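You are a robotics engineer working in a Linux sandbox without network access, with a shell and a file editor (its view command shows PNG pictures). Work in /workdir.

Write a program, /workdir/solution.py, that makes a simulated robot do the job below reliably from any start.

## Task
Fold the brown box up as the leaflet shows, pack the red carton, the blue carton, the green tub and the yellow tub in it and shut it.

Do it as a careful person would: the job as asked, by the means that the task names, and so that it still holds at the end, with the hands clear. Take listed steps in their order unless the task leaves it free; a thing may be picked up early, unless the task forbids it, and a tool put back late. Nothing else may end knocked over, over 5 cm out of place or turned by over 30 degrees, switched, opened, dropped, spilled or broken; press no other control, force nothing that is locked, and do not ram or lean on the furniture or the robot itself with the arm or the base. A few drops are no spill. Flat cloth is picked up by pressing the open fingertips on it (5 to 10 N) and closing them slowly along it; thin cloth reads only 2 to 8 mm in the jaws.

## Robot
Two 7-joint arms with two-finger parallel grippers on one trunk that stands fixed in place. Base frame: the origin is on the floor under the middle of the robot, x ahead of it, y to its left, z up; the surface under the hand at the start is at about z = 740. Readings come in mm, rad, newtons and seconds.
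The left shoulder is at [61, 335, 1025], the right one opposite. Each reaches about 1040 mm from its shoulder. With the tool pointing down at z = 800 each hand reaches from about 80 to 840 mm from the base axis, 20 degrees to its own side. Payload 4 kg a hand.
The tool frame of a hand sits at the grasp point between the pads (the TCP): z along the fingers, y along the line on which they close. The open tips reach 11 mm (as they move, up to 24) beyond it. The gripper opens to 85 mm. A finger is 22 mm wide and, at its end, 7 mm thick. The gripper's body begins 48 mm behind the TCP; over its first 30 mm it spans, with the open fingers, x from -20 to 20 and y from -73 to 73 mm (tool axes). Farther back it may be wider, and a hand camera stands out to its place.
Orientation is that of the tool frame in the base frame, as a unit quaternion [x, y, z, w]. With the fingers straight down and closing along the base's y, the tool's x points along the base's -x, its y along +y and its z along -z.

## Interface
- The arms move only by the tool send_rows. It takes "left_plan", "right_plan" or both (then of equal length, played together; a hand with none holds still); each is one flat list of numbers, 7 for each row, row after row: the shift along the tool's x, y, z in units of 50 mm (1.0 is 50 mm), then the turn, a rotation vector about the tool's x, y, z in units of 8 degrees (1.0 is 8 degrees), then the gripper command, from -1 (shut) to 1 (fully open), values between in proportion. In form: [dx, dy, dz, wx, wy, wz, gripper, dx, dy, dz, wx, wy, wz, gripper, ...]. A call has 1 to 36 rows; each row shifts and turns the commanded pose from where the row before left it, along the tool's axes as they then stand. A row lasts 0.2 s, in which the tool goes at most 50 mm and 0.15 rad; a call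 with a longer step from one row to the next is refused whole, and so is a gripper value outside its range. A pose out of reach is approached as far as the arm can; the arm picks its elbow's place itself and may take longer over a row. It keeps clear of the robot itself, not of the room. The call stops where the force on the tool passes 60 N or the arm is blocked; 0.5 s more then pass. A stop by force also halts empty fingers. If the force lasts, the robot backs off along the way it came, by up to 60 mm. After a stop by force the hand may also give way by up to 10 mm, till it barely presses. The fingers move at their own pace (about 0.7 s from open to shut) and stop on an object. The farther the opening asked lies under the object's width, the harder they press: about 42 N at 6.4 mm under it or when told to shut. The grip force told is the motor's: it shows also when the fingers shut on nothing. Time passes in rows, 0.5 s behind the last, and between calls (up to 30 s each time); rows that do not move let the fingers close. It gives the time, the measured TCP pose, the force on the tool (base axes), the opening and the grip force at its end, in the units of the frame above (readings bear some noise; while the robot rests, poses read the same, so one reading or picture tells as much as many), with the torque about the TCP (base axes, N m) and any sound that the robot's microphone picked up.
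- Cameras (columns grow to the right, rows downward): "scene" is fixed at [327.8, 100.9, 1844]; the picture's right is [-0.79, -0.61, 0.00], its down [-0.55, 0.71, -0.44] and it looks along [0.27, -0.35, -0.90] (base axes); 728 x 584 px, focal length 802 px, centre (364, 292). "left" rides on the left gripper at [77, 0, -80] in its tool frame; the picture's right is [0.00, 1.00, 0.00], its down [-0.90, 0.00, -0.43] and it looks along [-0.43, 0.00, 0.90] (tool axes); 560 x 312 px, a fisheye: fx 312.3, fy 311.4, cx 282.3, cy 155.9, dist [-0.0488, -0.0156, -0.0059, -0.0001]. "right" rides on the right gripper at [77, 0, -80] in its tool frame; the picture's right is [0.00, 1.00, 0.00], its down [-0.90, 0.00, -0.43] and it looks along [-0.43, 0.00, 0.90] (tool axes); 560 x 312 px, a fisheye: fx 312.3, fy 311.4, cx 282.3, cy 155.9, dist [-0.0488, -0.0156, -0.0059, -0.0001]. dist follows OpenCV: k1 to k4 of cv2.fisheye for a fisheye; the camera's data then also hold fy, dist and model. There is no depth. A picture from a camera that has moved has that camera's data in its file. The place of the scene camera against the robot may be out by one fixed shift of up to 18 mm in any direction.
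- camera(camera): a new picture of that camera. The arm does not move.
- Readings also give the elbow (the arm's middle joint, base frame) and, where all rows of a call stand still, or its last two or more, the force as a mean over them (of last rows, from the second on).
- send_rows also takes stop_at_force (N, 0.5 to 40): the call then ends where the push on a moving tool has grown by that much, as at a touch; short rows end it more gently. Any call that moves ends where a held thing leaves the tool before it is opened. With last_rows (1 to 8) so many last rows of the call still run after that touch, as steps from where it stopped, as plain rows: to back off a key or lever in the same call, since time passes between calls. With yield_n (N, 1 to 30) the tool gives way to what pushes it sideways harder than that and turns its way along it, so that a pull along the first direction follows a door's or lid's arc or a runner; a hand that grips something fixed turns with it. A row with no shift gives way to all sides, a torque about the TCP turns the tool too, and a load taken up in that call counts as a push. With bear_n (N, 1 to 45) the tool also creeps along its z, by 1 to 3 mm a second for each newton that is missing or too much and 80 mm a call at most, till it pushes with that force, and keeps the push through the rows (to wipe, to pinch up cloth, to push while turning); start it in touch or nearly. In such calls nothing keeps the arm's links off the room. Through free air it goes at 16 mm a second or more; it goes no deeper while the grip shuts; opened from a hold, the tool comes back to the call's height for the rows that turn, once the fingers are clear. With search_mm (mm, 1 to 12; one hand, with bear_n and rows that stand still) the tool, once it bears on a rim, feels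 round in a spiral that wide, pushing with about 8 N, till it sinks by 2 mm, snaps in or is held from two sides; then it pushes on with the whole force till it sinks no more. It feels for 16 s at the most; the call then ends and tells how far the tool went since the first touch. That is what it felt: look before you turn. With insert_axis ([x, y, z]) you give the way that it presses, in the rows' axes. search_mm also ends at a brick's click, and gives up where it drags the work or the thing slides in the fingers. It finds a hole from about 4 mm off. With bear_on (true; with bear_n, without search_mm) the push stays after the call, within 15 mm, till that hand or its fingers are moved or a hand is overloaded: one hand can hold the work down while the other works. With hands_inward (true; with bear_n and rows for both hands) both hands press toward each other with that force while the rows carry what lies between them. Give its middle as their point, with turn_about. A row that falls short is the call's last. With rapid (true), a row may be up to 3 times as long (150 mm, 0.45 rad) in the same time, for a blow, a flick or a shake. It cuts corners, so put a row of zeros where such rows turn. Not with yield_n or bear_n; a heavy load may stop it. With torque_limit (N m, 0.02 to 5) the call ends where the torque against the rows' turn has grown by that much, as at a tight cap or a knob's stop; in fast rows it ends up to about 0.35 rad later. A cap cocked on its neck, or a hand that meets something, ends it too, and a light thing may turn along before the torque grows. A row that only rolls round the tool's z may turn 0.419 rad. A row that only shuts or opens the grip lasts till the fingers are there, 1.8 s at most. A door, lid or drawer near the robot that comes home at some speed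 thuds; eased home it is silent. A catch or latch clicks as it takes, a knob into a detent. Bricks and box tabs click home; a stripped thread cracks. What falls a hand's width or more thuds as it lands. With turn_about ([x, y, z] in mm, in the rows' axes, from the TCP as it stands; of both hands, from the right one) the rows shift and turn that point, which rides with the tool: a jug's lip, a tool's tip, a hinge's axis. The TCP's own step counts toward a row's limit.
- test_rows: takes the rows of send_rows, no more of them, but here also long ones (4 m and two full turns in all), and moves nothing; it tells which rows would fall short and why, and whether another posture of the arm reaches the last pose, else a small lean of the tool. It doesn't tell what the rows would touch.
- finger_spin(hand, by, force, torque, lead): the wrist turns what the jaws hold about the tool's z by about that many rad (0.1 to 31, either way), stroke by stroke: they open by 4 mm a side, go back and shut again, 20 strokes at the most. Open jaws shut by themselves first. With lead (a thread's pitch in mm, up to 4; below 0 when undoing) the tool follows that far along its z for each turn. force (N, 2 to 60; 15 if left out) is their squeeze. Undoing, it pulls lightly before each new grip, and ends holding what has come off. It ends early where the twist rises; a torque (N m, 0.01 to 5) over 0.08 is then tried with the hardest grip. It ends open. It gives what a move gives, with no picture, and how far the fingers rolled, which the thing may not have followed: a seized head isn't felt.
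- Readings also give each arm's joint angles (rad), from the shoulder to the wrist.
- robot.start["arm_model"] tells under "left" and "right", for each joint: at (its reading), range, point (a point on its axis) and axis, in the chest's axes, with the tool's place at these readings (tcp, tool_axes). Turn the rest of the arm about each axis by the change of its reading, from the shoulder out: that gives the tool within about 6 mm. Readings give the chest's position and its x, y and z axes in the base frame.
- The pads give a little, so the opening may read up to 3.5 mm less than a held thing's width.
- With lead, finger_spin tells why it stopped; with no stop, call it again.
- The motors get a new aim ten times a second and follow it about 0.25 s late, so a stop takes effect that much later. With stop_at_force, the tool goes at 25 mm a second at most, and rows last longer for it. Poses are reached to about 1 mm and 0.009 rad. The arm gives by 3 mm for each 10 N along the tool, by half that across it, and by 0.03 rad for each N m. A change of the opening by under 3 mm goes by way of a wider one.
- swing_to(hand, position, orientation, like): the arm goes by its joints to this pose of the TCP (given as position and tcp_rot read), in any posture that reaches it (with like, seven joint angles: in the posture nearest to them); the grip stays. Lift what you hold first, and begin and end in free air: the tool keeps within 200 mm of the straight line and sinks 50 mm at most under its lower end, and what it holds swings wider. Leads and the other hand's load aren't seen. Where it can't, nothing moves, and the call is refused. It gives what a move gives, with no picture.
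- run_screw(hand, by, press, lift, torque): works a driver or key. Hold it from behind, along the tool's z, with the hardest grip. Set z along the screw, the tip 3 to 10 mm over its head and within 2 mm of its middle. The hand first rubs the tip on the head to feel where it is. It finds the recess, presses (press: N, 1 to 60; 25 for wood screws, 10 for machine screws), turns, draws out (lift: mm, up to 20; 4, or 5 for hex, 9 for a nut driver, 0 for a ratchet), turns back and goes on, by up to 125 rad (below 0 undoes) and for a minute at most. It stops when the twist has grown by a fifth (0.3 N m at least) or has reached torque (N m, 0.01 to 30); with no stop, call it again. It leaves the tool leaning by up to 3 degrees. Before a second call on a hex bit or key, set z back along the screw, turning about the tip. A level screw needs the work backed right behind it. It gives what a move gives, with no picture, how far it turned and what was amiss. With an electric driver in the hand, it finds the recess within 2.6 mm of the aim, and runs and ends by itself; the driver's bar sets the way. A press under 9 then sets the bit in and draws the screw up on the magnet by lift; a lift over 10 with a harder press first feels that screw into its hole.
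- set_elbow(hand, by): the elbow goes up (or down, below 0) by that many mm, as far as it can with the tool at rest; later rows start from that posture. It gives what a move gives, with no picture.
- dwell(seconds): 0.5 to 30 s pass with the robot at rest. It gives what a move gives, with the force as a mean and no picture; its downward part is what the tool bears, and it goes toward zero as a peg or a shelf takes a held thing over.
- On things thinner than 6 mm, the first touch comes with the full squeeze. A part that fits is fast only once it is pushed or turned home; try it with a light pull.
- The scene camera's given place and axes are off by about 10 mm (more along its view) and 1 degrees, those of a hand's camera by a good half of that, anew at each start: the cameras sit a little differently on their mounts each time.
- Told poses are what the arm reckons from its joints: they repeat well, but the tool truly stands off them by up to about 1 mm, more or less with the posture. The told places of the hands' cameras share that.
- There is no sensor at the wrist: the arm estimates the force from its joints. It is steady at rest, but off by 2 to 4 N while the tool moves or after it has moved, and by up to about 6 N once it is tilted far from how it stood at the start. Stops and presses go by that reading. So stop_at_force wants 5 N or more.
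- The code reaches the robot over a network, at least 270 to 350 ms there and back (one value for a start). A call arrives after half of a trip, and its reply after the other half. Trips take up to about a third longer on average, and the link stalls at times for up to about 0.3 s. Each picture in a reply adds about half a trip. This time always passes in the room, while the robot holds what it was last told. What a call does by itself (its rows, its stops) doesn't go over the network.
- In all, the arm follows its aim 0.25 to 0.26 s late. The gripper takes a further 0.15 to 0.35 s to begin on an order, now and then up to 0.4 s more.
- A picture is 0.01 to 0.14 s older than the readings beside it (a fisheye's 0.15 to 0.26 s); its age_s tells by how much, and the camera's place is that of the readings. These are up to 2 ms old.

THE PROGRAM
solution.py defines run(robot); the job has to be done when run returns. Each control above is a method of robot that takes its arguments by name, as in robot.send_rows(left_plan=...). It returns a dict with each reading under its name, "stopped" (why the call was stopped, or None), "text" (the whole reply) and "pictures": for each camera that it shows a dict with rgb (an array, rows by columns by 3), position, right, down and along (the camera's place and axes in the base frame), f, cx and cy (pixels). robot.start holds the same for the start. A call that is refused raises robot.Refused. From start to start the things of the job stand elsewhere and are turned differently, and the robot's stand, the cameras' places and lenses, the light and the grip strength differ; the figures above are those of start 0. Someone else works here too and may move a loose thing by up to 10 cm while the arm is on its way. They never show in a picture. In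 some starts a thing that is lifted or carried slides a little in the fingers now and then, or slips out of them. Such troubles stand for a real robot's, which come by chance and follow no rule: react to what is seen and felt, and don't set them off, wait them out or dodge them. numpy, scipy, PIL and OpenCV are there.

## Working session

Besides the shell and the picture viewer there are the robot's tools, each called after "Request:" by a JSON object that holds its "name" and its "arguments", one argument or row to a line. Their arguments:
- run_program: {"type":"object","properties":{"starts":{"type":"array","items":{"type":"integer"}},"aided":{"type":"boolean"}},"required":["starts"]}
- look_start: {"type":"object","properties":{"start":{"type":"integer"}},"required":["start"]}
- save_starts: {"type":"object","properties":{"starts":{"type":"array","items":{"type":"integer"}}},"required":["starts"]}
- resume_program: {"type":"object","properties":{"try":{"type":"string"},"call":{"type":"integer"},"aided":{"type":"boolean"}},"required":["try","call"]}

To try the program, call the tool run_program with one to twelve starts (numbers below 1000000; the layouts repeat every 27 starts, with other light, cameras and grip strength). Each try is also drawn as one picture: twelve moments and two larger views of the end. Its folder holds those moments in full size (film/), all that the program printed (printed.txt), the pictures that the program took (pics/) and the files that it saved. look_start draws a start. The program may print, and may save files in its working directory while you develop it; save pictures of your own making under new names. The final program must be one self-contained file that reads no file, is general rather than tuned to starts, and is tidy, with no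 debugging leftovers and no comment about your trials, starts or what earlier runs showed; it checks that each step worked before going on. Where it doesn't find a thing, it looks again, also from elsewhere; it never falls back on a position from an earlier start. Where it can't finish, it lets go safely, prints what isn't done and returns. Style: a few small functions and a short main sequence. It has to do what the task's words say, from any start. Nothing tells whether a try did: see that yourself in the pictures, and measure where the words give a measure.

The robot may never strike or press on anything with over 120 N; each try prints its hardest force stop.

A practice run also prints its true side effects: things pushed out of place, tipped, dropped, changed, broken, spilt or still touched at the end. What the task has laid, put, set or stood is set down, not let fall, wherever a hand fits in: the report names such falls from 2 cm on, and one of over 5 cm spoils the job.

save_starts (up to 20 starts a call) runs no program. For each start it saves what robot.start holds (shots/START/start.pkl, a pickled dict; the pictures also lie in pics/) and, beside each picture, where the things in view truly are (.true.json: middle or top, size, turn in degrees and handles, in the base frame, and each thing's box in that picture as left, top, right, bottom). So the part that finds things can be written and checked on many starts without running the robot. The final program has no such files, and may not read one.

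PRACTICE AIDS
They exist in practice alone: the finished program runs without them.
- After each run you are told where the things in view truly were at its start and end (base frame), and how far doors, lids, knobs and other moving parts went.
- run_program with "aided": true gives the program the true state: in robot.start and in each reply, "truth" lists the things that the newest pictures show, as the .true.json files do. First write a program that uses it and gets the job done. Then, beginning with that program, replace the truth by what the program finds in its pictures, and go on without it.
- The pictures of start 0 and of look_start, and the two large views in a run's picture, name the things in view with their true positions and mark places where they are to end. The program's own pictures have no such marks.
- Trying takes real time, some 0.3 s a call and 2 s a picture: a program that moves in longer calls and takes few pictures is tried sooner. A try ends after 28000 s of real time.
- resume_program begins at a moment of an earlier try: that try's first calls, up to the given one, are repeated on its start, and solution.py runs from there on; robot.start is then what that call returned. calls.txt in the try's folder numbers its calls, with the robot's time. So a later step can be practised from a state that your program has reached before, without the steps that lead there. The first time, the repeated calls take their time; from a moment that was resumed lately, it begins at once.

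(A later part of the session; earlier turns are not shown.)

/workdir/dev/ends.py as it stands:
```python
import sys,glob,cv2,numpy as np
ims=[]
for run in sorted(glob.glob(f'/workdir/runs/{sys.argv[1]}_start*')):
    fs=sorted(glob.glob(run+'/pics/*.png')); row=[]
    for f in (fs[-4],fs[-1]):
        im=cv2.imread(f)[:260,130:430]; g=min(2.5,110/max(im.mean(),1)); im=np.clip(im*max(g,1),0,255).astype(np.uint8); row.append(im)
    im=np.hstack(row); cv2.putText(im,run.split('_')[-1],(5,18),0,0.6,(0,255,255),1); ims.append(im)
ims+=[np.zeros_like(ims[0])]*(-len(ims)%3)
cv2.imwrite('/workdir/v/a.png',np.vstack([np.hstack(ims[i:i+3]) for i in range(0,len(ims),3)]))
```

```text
truly, parts that move: brown box lid flap turns from 90 (shut) to 0 (open) degrees: 0 at the start, 0 to 110.7 on the way, 86.1 at the end; brown box lid turns from 90 (shut) to 0 (open) degrees: 0 at the start, -0.3 to 93.4 on the way, 93.4 at the end; brown box left side turns from 90 (shut) to 0 (open) degrees: 0 at the start, 0 to 161.5 on the way, 90.4 at the end; brown box left lid wing turns from 90 (shut) to 0 (open) degrees: 0 at the start, 0 to 94.9 on the way, 94.6 at the end; brown box left front ear turns from 90 (shut) to 0 (open) degrees: -0 at the start, -78.8 to 150.2 on the way, 89.6 at the end; brown box left back ear turns from 90 (shut) to 0 (open) degrees: 0 at the start, -78.9 to 153.3 on the way, 89.4 at the end; brown box right lid wing turns from 90 (shut) to 0 (open) degrees: 0 at the start, 0 to 95.2 on the way, 94.8 at the end; brown box back wall turns from 90 (shut) to 0 (open) degrees: -0 at the start, -0.2 to 90.6 on the way, 87.3 at the end
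pack blue carton: the blue carton is not square in the fingers
The box is folded, packed and shut.

start 4005: the program ran to its end; ended at 745 s after 291 calls; force stops 0; side effects: none; picture: runs/076_start4005/film.png
truly, at the start (base frame, mm): brown box middle [624.0, -247.0, 741.0], turned -79.0 degrees; red carton middle [480.0, -65.0, 756.0], turned 87.0 degrees; brown box inside top [625.0, -246.0, 743.0], turned -79.0 degrees; blue carton middle [716.0, 10.0, 756.0], turned 46.0 degrees; green tub middle [516.0, -622.0, 756.0], turned -166.0 degrees; yellow tub middle [825.0, -511.0, 756.0], turned -6.0 degrees; brown box left front ear middle [497.0, -150.0, 741.0], turned to -0.0 degrees (shut 90.0, open 0.0); brown box left side middle [601.0, -130.0, 741.0], turned to 0.0 degrees (shut 90.0, open 0.0); brown box right front ear middle [541.0, -384.0, 741.0], turned to -0.0 degrees (shut 90.0, open 0.0); brown box inner wall middle [471.0, -276.0, 741.0], turned to 0.0 degrees (shut 90.0, open 0.0); brown box wall top middle [496.0, -271.0, 741.0], turned to -0.0 degrees (shut 90.0, open 0.0); brown box front wall middle [521.0, -266.0, 741.0], turned to -0.0 degrees (shut 90.0, open 0.0); brown box right side middle [646.0, -364.0, 741.0], turned to 0.0 degrees (shut 90.0, open 0.0); brown box left back ear middle [703.0, -111.0, 741.0], turned to 0.0 degrees (shut 90.0, open 0.0)
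truly, at the end (base frame, mm): brown box middle [514.0, -160.0, 741.0], turned -91.0 degrees; red carton middle [542.0, -121.0, 759.0], turned 89.0 degrees; brown box inside top [515.0, -160.0, 743.0], turned -91.0 degrees; brown box right side middle [512.0, -257.0, 764.0], turned to 89.9 degrees (shut 90.0, open 0.0); brown box right lid wing middle [516.0, -251.0, 768.0], turned to 94.4 degrees (shut 90.0, open 0.0); ball knob middle [715.0, 342.0, 754.0], turned -90.0 degrees; brown box right back ear middle [591.0, -233.0, 764.0], turned to 89.4 degrees (shut 90.0, open 0.0); pivot pin middle [707.0, 412.0, 749.0], turned -90.0 degrees; brown box left side middle [515.0, -64.0, 764.0], turned to 89.9 degrees (shut 90.0, open 0.0); brown box left lid wing middle [519.0, -70.0, 768.0], turned to 94.7 degrees (shut 90.0, open 0.0); brown box lid middle [521.0, -160.0, 786.0], turned to 93.3 degrees (shut 90.0, open 0.0); brown box wall top middle [435.0, -159.0, 787.0], turned to 90.0 degrees (shut 90.0, open 0.0); brown box lid flap middle [443.0, -159.0, 767.0], turned to 86.2 degrees (shut 90.0, open 0.0); brown box inner wall middle [439.0, -159.0, 764.0], turned to 89.1 degrees (shut 90.0, open 0.0); brown box front wall middle [432.0, -159.0, 764.0], turned to 89.3 degrees (shut 90.0, open 0.0); brown box left back ear middle [593.0, -90.0, 764.0], turned to 89.4 degrees (shut 90.0, open 0.0)
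truly, parts that move: brown box left front ear turns from 90 (shut) to 0 (open) degrees: -0 at the start, -78.9 to 148.9 on the way, 89.6 at the end; brown box left side turns from 90 (shut) to 0 (open) degrees: 0 at the start, 0 to 161.4 on the way, 89.9 at the end; brown box right front ear turns from 90 (shut) to 0 (open) degrees: -0 at the start, -78.9 to 150.9 on the way, 89.6 at the end; brown box inner wall turns from 90 (shut) to 0 (open) degrees: 0 at the start, 0 to 108.4 on the way, 89.1 at the end; brown box wall top turns from 90 (shut) to 0 (open) degrees: -0 at the start, -0 to 97.6 on the way, 90 at the end; brown box front wall turns from 90 (shut) to 0 (open) degrees: -0 at the start, -0 to 90 on the way, 89.3 at the end; brown box right side turns from 90 (shut) to 0 (open) degrees: 0 at the start, 0 to 161.6 on the way, 89.9 at the end; brown box left back ear turns from 90 (shut) to 0 (open) degrees: 0 at the start, -78.9 to 155.3 on the way, 89.4 at the end
The box is folded, packed and shut.

start 5123: the program ran to its end; ended at 808 s after 320 calls; force stops 0; side effects: none; picture: runs/076_start5123/film.png
truly, at the start (base frame, mm): brown box middle [595.0, -339.0, 741.0], turned 22.0 degrees; red carton middle [360.0, -88.0, 756.0], turned 77.0 degrees; brown box inside top [594.0, -337.0, 743.0], turned 22.0 degrees; blue carton middle [450.0, 30.0, 756.0], turned -13.0 degrees; green tub middle [413.0, -490.0, 756.0], turned -164.0 degrees; yellow tub middle [556.0, -616.0, 756.0], turned -27.0 degrees; brown box left front ear middle [523.0, -482.0, 741.0], turned to -0.0 degrees (shut 90.0, open 0.0); brown box left side middle [484.0, -382.0, 741.0], turned to 0.0 degrees (shut 90.0, open 0.0); brown box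 lid flap middle [486.0, -62.0, 741.0], turned to 0.0 degrees (shut 90.0, open 0.0); brown box lid middle [521.0, -150.0, 741.0], turned to 0.0 degrees (shut 90.0, open 0.0); brown box left lid wing middle [418.0, -187.0, 741.0], turned to 0.0 degrees (shut 90.0, open 0.0); brown box left back ear middle [446.0, -286.0, 741.0], turned to 0.0 degrees (shut 90.0, open 0.0); brown box right lid wing middle [621.0, -107.0, 741.0], turned to 0.0 degrees (shut 90.0, open 0.0); brown box back wall middle [557.0, -242.0, 741.0], turned to -0.0 degrees (shut 90.0, open 0.0); brown box front wall middle [633.0, -436.0, 741.0], turned to -0.0 degrees (shut 90.0, open 0.0); brown box wall top middle [643.0, -460.0, 741.0], turned to -0.0 degrees (shut 90.0, open 0.0)
truly, at the end (base frame, mm): brown box middle [457.0, -152.0, 741.0], turned -89.0 degrees; brown box inside top [459.0, -152.0, 743.0], turned -89.0 degrees; ball knob middle [615.0, 342.0, 754.0], turned -90.0 degrees; pivot pin middle [607.0, 412.0, 749.0], turned -90.0 degrees; brown box right side middle [458.0, -248.0, 764.0], turned to 90.5 degrees (shut 90.0, open 0.0); brown box right lid wing middle [462.0, -242.0, 768.0], turned to 94.3 degrees (shut 90.0, open 0.0); brown box right back ear middle [536.0, -222.0, 764.0], turned to 89.4 degrees (shut 90.0, open 0.0); brown box left side middle [456.0, -55.0, 764.0], turned to 90.4 degrees (shut 90.0, open 0.0); brown box left lid wing middle [461.0, -61.0, 768.0], turned to 94.4 degrees (shut 90.0, open 0.0); red lever middle [675.0, 467.0, 756.0], turned -93.0 degrees; brown box left back ear middle [535.0, -80.0, 764.0], turned to 89.4 degrees (shut 90.0, open 0.0); brown box lid middle [464.0, -152.0, 786.0], turned to 93.4 degrees (shut 90.0, open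 0.0); brown box wall top middle [379.0, -152.0, 786.0], turned to 93.0 degrees (shut 90.0, open 0.0); finger guard middle [770.0, 446.0, 774.0], turned -90.0 degrees; brown box back wall middle [540.0, -151.0, 764.0], turned to 87.3 degrees (shut 90.0, open 0.0); brown box lid flap middle [387.0, -152.0, 766.0], turned to 86.1 degrees (shut 90.0, open 0.0)
truly, parts that move: brown box left front ear turns from 90 (shut) to 0 (open) degrees: -0 at the start, -78.8 to 153.4 on the way, 89.6 at the end; brown box left side turns from 90 (shut) to 0 (open) degrees: 0 at the start, 0 to 161.4 on the way, 90.4 at the end; brown box lid flap turns from 90 (shut) to 0 (open) degrees: 0 at the start, 0 to 112.1 on the way, 86.1 at the end; brown box lid turns from 90 (shut) to 0 (open) degrees: 0 at the start, -0.3 to 93.4 on the way, 93.4 at the end; brown box left lid wing turns from 90 (shut) to 0 (open) degrees: 0 at the start, 0 to 94.9 on the way, 94.4 at the end; brown box left back ear turns from 90 (shut) to 0 (open) degrees: 0 at the start, -78.9 to 153.5 on the way, 89.4 at the end; brown box right lid wing turns from 90 (shut) to 0 (open) degrees: 0 at the start, 0 to 94.8 on the way, 94.3 at the end; brown box back wall turns from 90 (shut) to 0 (open) degrees: -0 at the start, -0.2 to 90.6 on the way, 87.3 at the end
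The box is folded, packed and shut.

start 6150: the program ran to its end; ended at 879 s after 325 calls; force stops 0; side effects: none; picture: runs/076_start6150/film.png
truly, at the start (base frame, mm): brown box middle [613.0, -317.0, 741.0], turned 103.0 degrees; red carton middle [502.0, -106.0, 756.0], turned -129.0 degrees; brown box inside top [611.0, -317.0, 743.0], turned 103.0 degrees; blue carton middle [649.0, -25.0, 756.0], turned 81.0 degrees; green tub middle [474.0, -560.0, 756.0], turned 35.0 degrees; yellow tub middle [674.0, -612.0, 756.0], turned 178.0 degrees; brown box left lid wing middle [436.0, -468.0, 741.0], turned to 0.0 degrees (shut 90.0, open 0.0); brown box lid flap middle [322.0, -382.0, 741.0], turned to -0.0 degrees (shut 90.0, open 0.0); brown box lid middle [414.0, -361.0, 741.0], turned to 0.0 degrees (shut 90.0, open 0.0); brown box left back ear middle [538.0, -455.0, 741.0], turned to 0.0 degrees (shut 90.0, open 0.0); brown box back wall middle [511.0, -339.0, 741.0], turned to -0.0 degrees (shut 90.0, open 0.0); brown box right back ear middle [485.0, -223.0, 741.0], turned to 0.0 degrees (shut 90.0, open 0.0); brown box right lid wing middle [388.0, -255.0, 741.0], turned to 0.0 degrees (shut 90.0, open 0.0); brown box right side middle [587.0, -200.0, 741.0], turned to 0.0 degrees (shut 90.0, open 0.0); brown box left side middle [639.0, -433.0, 741.0], turned to 0.0 degrees (shut 90.0, open 0.0); brown box right front ear middle [691.0, -177.0, 741.0], turned to -0.0 degrees (shut 90.0, open 0.0)
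truly, at the end (base frame, mm): brown box middle [459.0, -146.0, 741.0], turned -91.0 degrees; brown box inside top [461.0, -146.0, 743.0], turned -91.0 degrees; green tub middle [432.0, -103.0, 759.0], turned 80.0 degrees; brown box right side middle [457.0, -243.0, 764.0], turned to 90.5 degrees (shut 90.0, open 0.0); brown box right lid wing middle [462.0, -237.0, 768.0], turned to 94.6 degrees (shut 90.0, open 0.0); brown box right back ear middle [536.0, -219.0, 764.0], turned to 89.4 degrees (shut 90.0, open 0.0); brown box left side middle [461.0, -50.0, 764.0], turned to 90.4 degrees (shut 90.0, open 0.0); brown box left lid wing middle [466.0, -56.0, 768.0], turned to 94.5 degrees (shut 90.0, open 0.0); brown box left back ear middle [539.0, -77.0, 764.0], turned to 89.4 degrees (shut 90.0, open 0.0); brown box lid middle [466.0, -146.0, 785.0], turned to 93.7 degrees (shut 90.0, open 0.0); brown box wall top middle [381.0, -145.0, 786.0], turned to 91.7 degrees (shut 90.0, open 0.0); brown box back wall middle [542.0, -148.0, 764.0], turned to 87.3 degrees (shut 90.0, open 0.0); brown box lid flap middle [389.0, -145.0, 766.0], turned to 85.9 degrees (shut 90.0, open 0.0); brown box inner wall middle [385.0, -145.0, 764.0], turned to 87.4 degrees (shut 90.0, open 0.0); finger guard middle [820.0, 396.0, 774.0], turned -90.0 degrees; brown box front wall middle [377.0, -144.0, 764.0], turned to 89.4 degrees (shut 90.0, open 0.0)
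truly, parts that move: brown box left lid wing turns from 90 (shut) to 0 (open) degrees: 0 at the start, -0.1 to 94.9 on the way, 94.5 at the end; brown box lid flap turns from 90 (shut) to 0 (open) degrees: -0 at the start, -0 to 110.5 on the way, 85.9 at the end; brown box lid turns from 90 (shut) to 0 (open) degrees: 0 at the start, -0.3 to 93.7 on the way, 93.7 at the end; brown box left back ear turns from 90 (shut) to 0 (open) degrees: 0 at the start, -78.9 to 153.5 on the way, 89.4 at the end; brown box back wall turns from 90 (shut) to 0 (open) degrees: -0 at the start, -0.2 to 90.5 on the way, 87.3 at the end; brown box right back ear turns from 90 (shut) to 0 (open) degrees: 0 at the start, -78.8 to 154.6 on the way, 89.4 at the end; brown box right lid wing turns from 90 (shut) to 0 (open) degrees: 0 at the start, 0 to 95 on the way, 94.6 at the end; brown box right side turns from 90 (shut) to 0 (open) degrees: 0 at the start, -0.1 to 161.6 on the way, 90.5 at the end
The box is folded, packed and shut.

start 7777: the program ran to its end; ended at 866 s after 344 calls; force stops 0; side effects: none; picture: runs/076_start7777/film.png
truly, at the start (base frame, mm): brown box middle [641.0, -179.0, 741.0], turned 122.0 degrees; red carton middle [507.0, 16.0, 756.0], turned 166.0 degrees; brown box inside top [640.0, -180.0, 743.0], turned 122.0 degrees; blue carton middle [426.0, -79.0, 756.0], turned 149.0 degrees; green tub middle [395.0, -467.0, 756.0], turned -100.0 degrees; yellow tub middle [584.0, -537.0, 756.0], turned -159.0 degrees; brown box left lid wing middle [524.0, -380.0, 741.0], turned to 0.0 degrees (shut 90.0, open 0.0); brown box left back ear middle [616.0, -335.0, 741.0], turned to 0.0 degrees (shut 90.0, open 0.0); brown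 box right back ear middle [491.0, -132.0, 741.0], turned to 0.0 degrees (shut 90.0, open 0.0); brown box lid middle [469.0, -286.0, 741.0], turned to 0.0 degrees (shut 90.0, open 0.0); brown box lid flap middle [388.0, -336.0, 741.0], turned to 0.0 degrees (shut 90.0, open 0.0); brown box right lid wing middle [409.0, -195.0, 741.0], turned to 0.0 degrees (shut 90.0, open 0.0); brown box right side middle [579.0, -78.0, 741.0], turned to 0.0 degrees (shut 90.0, open 0.0); brown box left side middle [704.0, -280.0, 741.0], turned to 0.0 degrees (shut 90.0, open 0.0); brown box back wall middle [553.0, -234.0, 741.0], turned to -0.0 degrees (shut 90.0, open 0.0); brown box right front ear middle [670.0, -22.0, 741.0], turned to -0.0 degrees (shut 90.0, open 0.0)
truly, at the end (base frame, mm): brown box middle [457.0, -154.0, 741.0], turned -94.0 degrees; red carton middle [492.0, -116.0, 759.0], turned 86.0 degrees; brown box inside top [459.0, -154.0, 743.0], turned -94.0 degrees; ball knob middle [665.0, 392.0, 754.0], turned -90.0 degrees; brown box right side middle [451.0, -251.0, 764.0], turned to 90.0 degrees (shut 90.0, open 0.0); brown box right lid wing middle [456.0, -245.0, 768.0], turned to 94.6 degrees (shut 90.0, open 0.0); brown box right back ear middle [531.0, -230.0, 764.0], turned to 89.4 degrees (shut 90.0, open 0.0); brown box left side middle [463.0, -58.0, 764.0], turned to 89.9 degrees (shut 90.0, open 0.0); brown box left lid wing middle [467.0, -64.0, 768.0], turned to 94.1 degrees (shut 90.0, open 0.0); brown box lid middle [464.0, -155.0, 785.0], turned to 93.7 degrees (shut 90.0, open 0.0); brown box left back ear middle [540.0, -88.0, 764.0], turned to 89.4 degrees (shut 90.0, open 0.0); brown box back wall middle [540.0, -159.0, 764.0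], turned to 87.3 degrees (shut 90.0, open 0.0); brown box wall top middle [379.0, -149.0, 787.0], turned to 86.7 degrees (shut 90.0, open 0.0); brown box lid flap middle [387.0, -150.0, 766.0], turned to 85.9 degrees (shut 90.0, open 0.0); brown box inner wall middle [382.0, -149.0, 765.0], turned to 92.3 degrees (shut 90.0, open 0.0); brown box front wall middle [375.0, -149.0, 764.0], turned to 89.3 degrees (shut 90.0, open 0.0)
truly, parts that move: brown box left lid wing turns from 90 (shut) to 0 (open) degrees: 0 at the start, 0 to 94.6 on the way, 94.1 at the end; brown box left back ear turns from 90 (shut) to 0 (open) degrees: 0 at the start, -78.9 to 156.6 on the way, 89.4 at the end; brown box right back ear turns from 90 (shut) to 0 (open) degrees: 0 at the start, -78.9 to 153.6 on the way, 89.4 at the end; brown box lid turns from 90 (shut) to 0 (open) degrees: 0 at the start, -0.3 to 93.7 on the way, 93.7 at the end; brown box lid flap turns from 90 (shut) to 0 (open) degrees: 0 at the start, 0 to 110.4 on the way, 85.9 at the end; brown box right lid wing turns from 90 (shut) to 0 (open) degrees: 0 at the start, 0 to 95.1 on the way, 94.6 at the end; brown box right side turns from 90 (shut) to 0 (open) degrees: 0 at the start, -0.1 to 161.7 on the way, 90 at the end; brown box left side turns from 90 (shut) to 0 (open) degrees: 0 at the start, 0 to 161.4 on the way, 89.9 at the end
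put_aside blue carton: a finger landed on something at the blue carton
The box is folded, packed and shut.

start 8419: the program ran to its end; ended at 775 s after 303 calls; force stops 0; side effects: none; picture: runs/076_start8419/film.png
truly, at the start (base frame, mm): brown box middle [544.0, -258.0, 741.0], turned -77.0 degrees; red carton middle [777.0, -26.0, 756.0], turned 113.0 degrees; brown box inside top [545.0, -257.0, 743.0], turned -77.0 degrees; blue carton middle [526.0, -29.0, 756.0], turned 31.0 degrees; green tub middle [576.0, -537.0, 756.0], turned 77.0 degrees; yellow tub middle [778.0, -463.0, 756.0], turned -168.0 degrees; brown box right front ear middle [467.0, -398.0, 741.0], turned to -0.0 degrees (shut 90.0, open 0.0); pivot pin middle [707.0, 462.0, 749.0], turned -90.0 degrees; ball knob middle [715.0, 392.0, 754.0], turned -90.0 degrees; brown box right side middle [571.0, -374.0, 741.0], turned to 0.0 degrees (shut 90.0, open 0.0); brown box wall top middle [417.0, -288.0, 741.0], turned to -0.0 degrees (shut 90.0, open 0.0); brown box inner wall middle [392.0, -293.0, 741.0], turned to -0.0 degrees (shut 90.0, open 0.0); brown box front wall middle [442.0, -282.0, 741.0], turned to -0.0 degrees (shut 90.0, open 0.0); red lever middle [775.0, 517.0, 756.0], turned -93.0 degrees; brown box right back ear middle [672.0, -350.0, 741.0], turned to 0.0 degrees (shut 90.0, open 0.0); brown box left front ear middle [413.0, -166.0, 741.0], turned to -0.0 degrees (shut 90.0, open 0.0)
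truly, at the end (base frame, mm): brown box middle [510.0, -159.0, 741.0], turned -89.0 degrees; brown box inside top [512.0, -159.0, 743.0], turned -89.0 degrees; blue carton middle [544.0, -196.0, 759.0], turned -89.0 degrees; brown box right side middle [513.0, -256.0, 764.0], turned to 90.2 degrees (shut 90.0, open 0.0); brown box right lid wing middle [517.0, -249.0, 768.0], turned to 95.0 degrees (shut 90.0, open 0.0); ball knob middle [715.0, 392.0, 754.0], turned -90.0 degrees; brown box right back ear middle [591.0, -228.0, 764.0], turned to 89.4 degrees (shut 90.0, open 0.0); brown box left side middle [508.0, -63.0, 764.0], turned to 90.5 degrees (shut 90.0, open 0.0); brown box left lid wing middle [513.0, -68.0, 768.0], turned to 94.9 degrees (shut 90.0, open 0.0); pivot pin middle [707.0, 462.0, 749.0], turned -90.0 degrees; brown box wall top middle [432.0, -161.0, 786.0], turned to 91.9 degrees (shut 90.0, open 0.0); brown box lid middle [517.0, -159.0, 785.0], turned to 93.9 degrees (shut 90.0, open 0.0); brown box lid flap middle [440.0, -161.0, 765.0], turned to 85.7 degrees (shut 90.0, open 0.0); brown box inner wall middle [436.0, -161.0, 764.0], turned to 87.2 degrees (shut 90.0, open 0.0); brown box front wall middle [429.0, -161.0, 764.0], turned to 89.4 degrees (shut 90.0, open 0.0); brown box left back ear middle [587.0, -86.0, 764.0], turned to 89.4 degrees (shut 90.0, open 0.0)
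truly, parts that move: brown box right front ear turns from 90 (shut) to 0 (open) degrees: -0 at the start, -78.9 to 152.6 on the way, 89.6 at the end; brown box right side turns from 90 (shut) to 0 (open) degrees: 0 at the start, 0 to 161.6 on the way, 90.2 at the end; brown box wall top turns from 90 (shut) to 0 (open) degrees: -0 at the start, -0 to 98.1 on the way, 91.9 at the end; brown box inner wall turns from 90 (shut) to 0 (open) degrees: -0 at the start, -0 to 109 on the way, 87.2 at the end; brown box front wall turns from 90 (shut) to 0 (open) degrees: -0 at the start, -0 to 90.6 on the way, 89.4 at the end; brown box right back ear turns from 90 (shut) to 0 (open) degrees: 0 at the start, -78.9 to 153 on the way, 89.4 at the end; brown box left front ear turns from 90 (shut) to 0 (open) degrees: -0 at the start, -78.9 to 154.3 on the way, 89.6 at the end; brown box back wall turns from 90 (shut) to 0 (open) degrees: -0 at the start, -0.2 to 90.5 on the way, 87.3 at the end
The box is folded, packed and shut.

start 9093: the program ran to its end; ended at 882 s after 338 calls; force stops 0; side effects: none; picture: runs/076_start9093/film.png
truly, at the start (base frame, mm): brown box middle [613.0, -317.0, 741.0], turned 103.0 degrees; red carton middle [502.0, -106.0, 756.0], turned -129.0 degrees; brown box inside top [611.0, -317.0, 743.0], turned 103.0 degrees; blue carton middle [649.0, -25.0, 756.0], turned 81.0 degrees; green tub middle [474.0, -560.0, 756.0], turned 35.0 degrees; yellow tub middle [674.0, -612.0, 756.0], turned 178.0 degrees; brown box left lid wing middle [436.0, -468.0, 741.0], turned to 0.0 degrees (shut 90.0, open 0.0); brown box left back ear middle [538.0, -455.0, 741.0], turned to 0.0 degrees (shut 90.0, open 0.0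); brown box lid middle [414.0, -361.0, 741.0], turned to 0.0 degrees (shut 90.0, open 0.0); brown box lid flap middle [322.0, -382.0, 741.0], turned to -0.0 degrees (shut 90.0, open 0.0); brown box back wall middle [511.0, -339.0, 741.0], turned to -0.0 degrees (shut 90.0, open 0.0); brown box left side middle [639.0, -433.0, 741.0], turned to 0.0 degrees (shut 90.0, open 0.0); brown box right lid wing middle [388.0, -255.0, 741.0], turned to 0.0 degrees (shut 90.0, open 0.0); brown box right back ear middle [485.0, -223.0, 741.0], turned to 0.0 degrees (shut 90.0, open 0.0); brown box right side middle [587.0, -200.0, 741.0], turned to 0.0 degrees (shut 90.0, open 0.0); brown box left front ear middle [743.0, -409.0, 741.0], turned to -0.0 degrees (shut 90.0, open 0.0)
truly, at the end (base frame, mm): brown box middle [462.0, -154.0, 741.0], turned -93.0 degrees; brown box inside top [464.0, -155.0, 743.0], turned -93.0 degrees; blue carton middle [491.0, -196.0, 759.0], turned 87.0 degrees; green tub middle [436.0, -110.0, 759.0], turned 78.0 degrees; ball knob middle [665.0, 292.0, 754.0], turned -90.0 degrees; brown box right side middle [457.0, -251.0, 764.0], turned to 90.5 degrees (shut 90.0, open 0.0); brown box right lid wing middle [462.0, -245.0, 767.0], turned to 94.8 degrees (shut 90.0, open 0.0); brown box right back ear middle [537.0, -229.0, 764.0], turned to 89.4 degrees (shut 90.0, open 0.0); brown box left side middle [467.0, -58.0, 764.0], turned to 90.5 degrees (shut 90.0, open 0.0); brown box left lid wing middle [471.0, -64.0, 767.0], turned to 94.2 degrees (shut 90.0, open 0.0); brown box lid middle [469.0, -155.0, 785.0], turned to 94.0 degrees (shut 90.0, open 0.0); brown box left back ear middle [544.0, -88.0, 764.0], turned to 89.4 degrees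 (shut 90.0, open 0.0); brown box wall top middle [384.0, -150.0, 786.0], turned to 90.8 degrees (shut 90.0, open 0.0); brown box back wall middle [545.0, -159.0, 764.0], turned to 87.3 degrees (shut 90.0, open 0.0); brown box lid flap middle [392.0, -151.0, 765.0], turned to 85.6 degrees (shut 90.0, open 0.0); brown box inner wall middle [387.0, -151.0, 764.0], turned to 88.3 degrees (shut 90.0, open 0.0)
truly, parts that move: brown box left lid wing turns from 90 (shut) to 0 (open) degrees: 0 at the start, 0 to 94.6 on the way, 94.2 at the end; brown box left back ear turns from 90 (shut) to 0 (open) degrees: 0 at the start, -78.9 to 156.4 on the way, 89.4 at the end; brown box lid turns from 90 (shut) to 0 (open) degrees: 0 at the start, -0.3 to 94 on the way, 94 at the end; brown box lid flap turns from 90 (shut) to 0 (open) degrees: -0 at the start, -0 to 110.2 on the way, 85.6 at the end; brown box back wall turns from 90 (shut) to 0 (open) degrees: -0 at the start, -0.2 to 90.5 on the way, 87.3 at the end; brown box left side turns from 90 (shut) to 0 (open) degrees: 0 at the start, 0 to 161.3 on the way, 90.5 at the end; brown box right lid wing turns from 90 (shut) to 0 (open) degrees: 0 at the start, 0 to 95.2 on the way, 94.8 at the end; brown box right back ear turns from 90 (shut) to 0 (open) degrees: 0 at the start, -78.8 to 153.6 on the way, 89.4 at the end
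put_aside red carton: a finger landed on something at the red carton
The box is folded, packed and shut.
```

```bash
cd /workdir; python3 dev/ends.py 076; cmp solution.py runs/076_start9093/solution.py && echo same-as-tested; grep -n "#" solution.py | grep -v "# -----"; grep -n "open(\|truth\|pickle\|print(" solution.py
```

```text
same-as-tested
698:                print(f"standing back with the {hand} hand: {snag}")
711:            print(f"{step.__name__} {' '.join(arguments)}: {snag}")
1322:        print("The box is folded, packed and shut.")
1324:        print(f"Not finished: {snag}; the steps after it are not done.")
```

View /workdir/v/a.png

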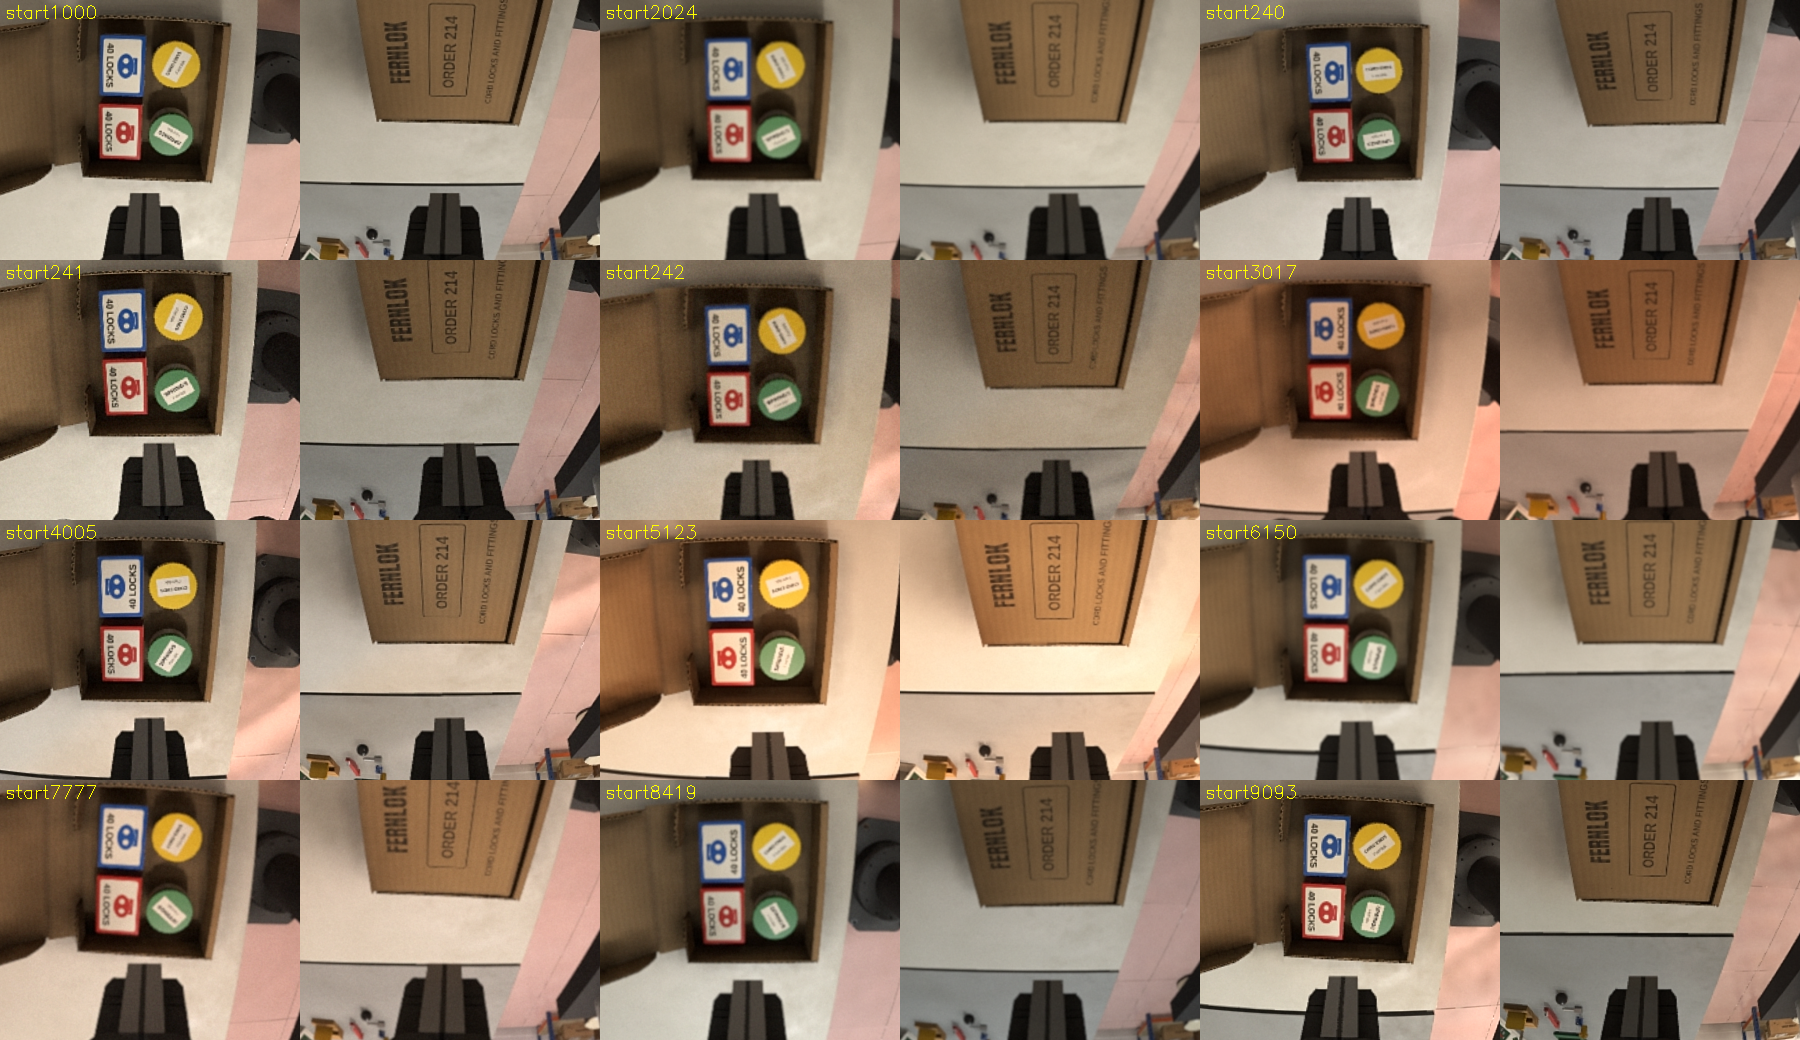

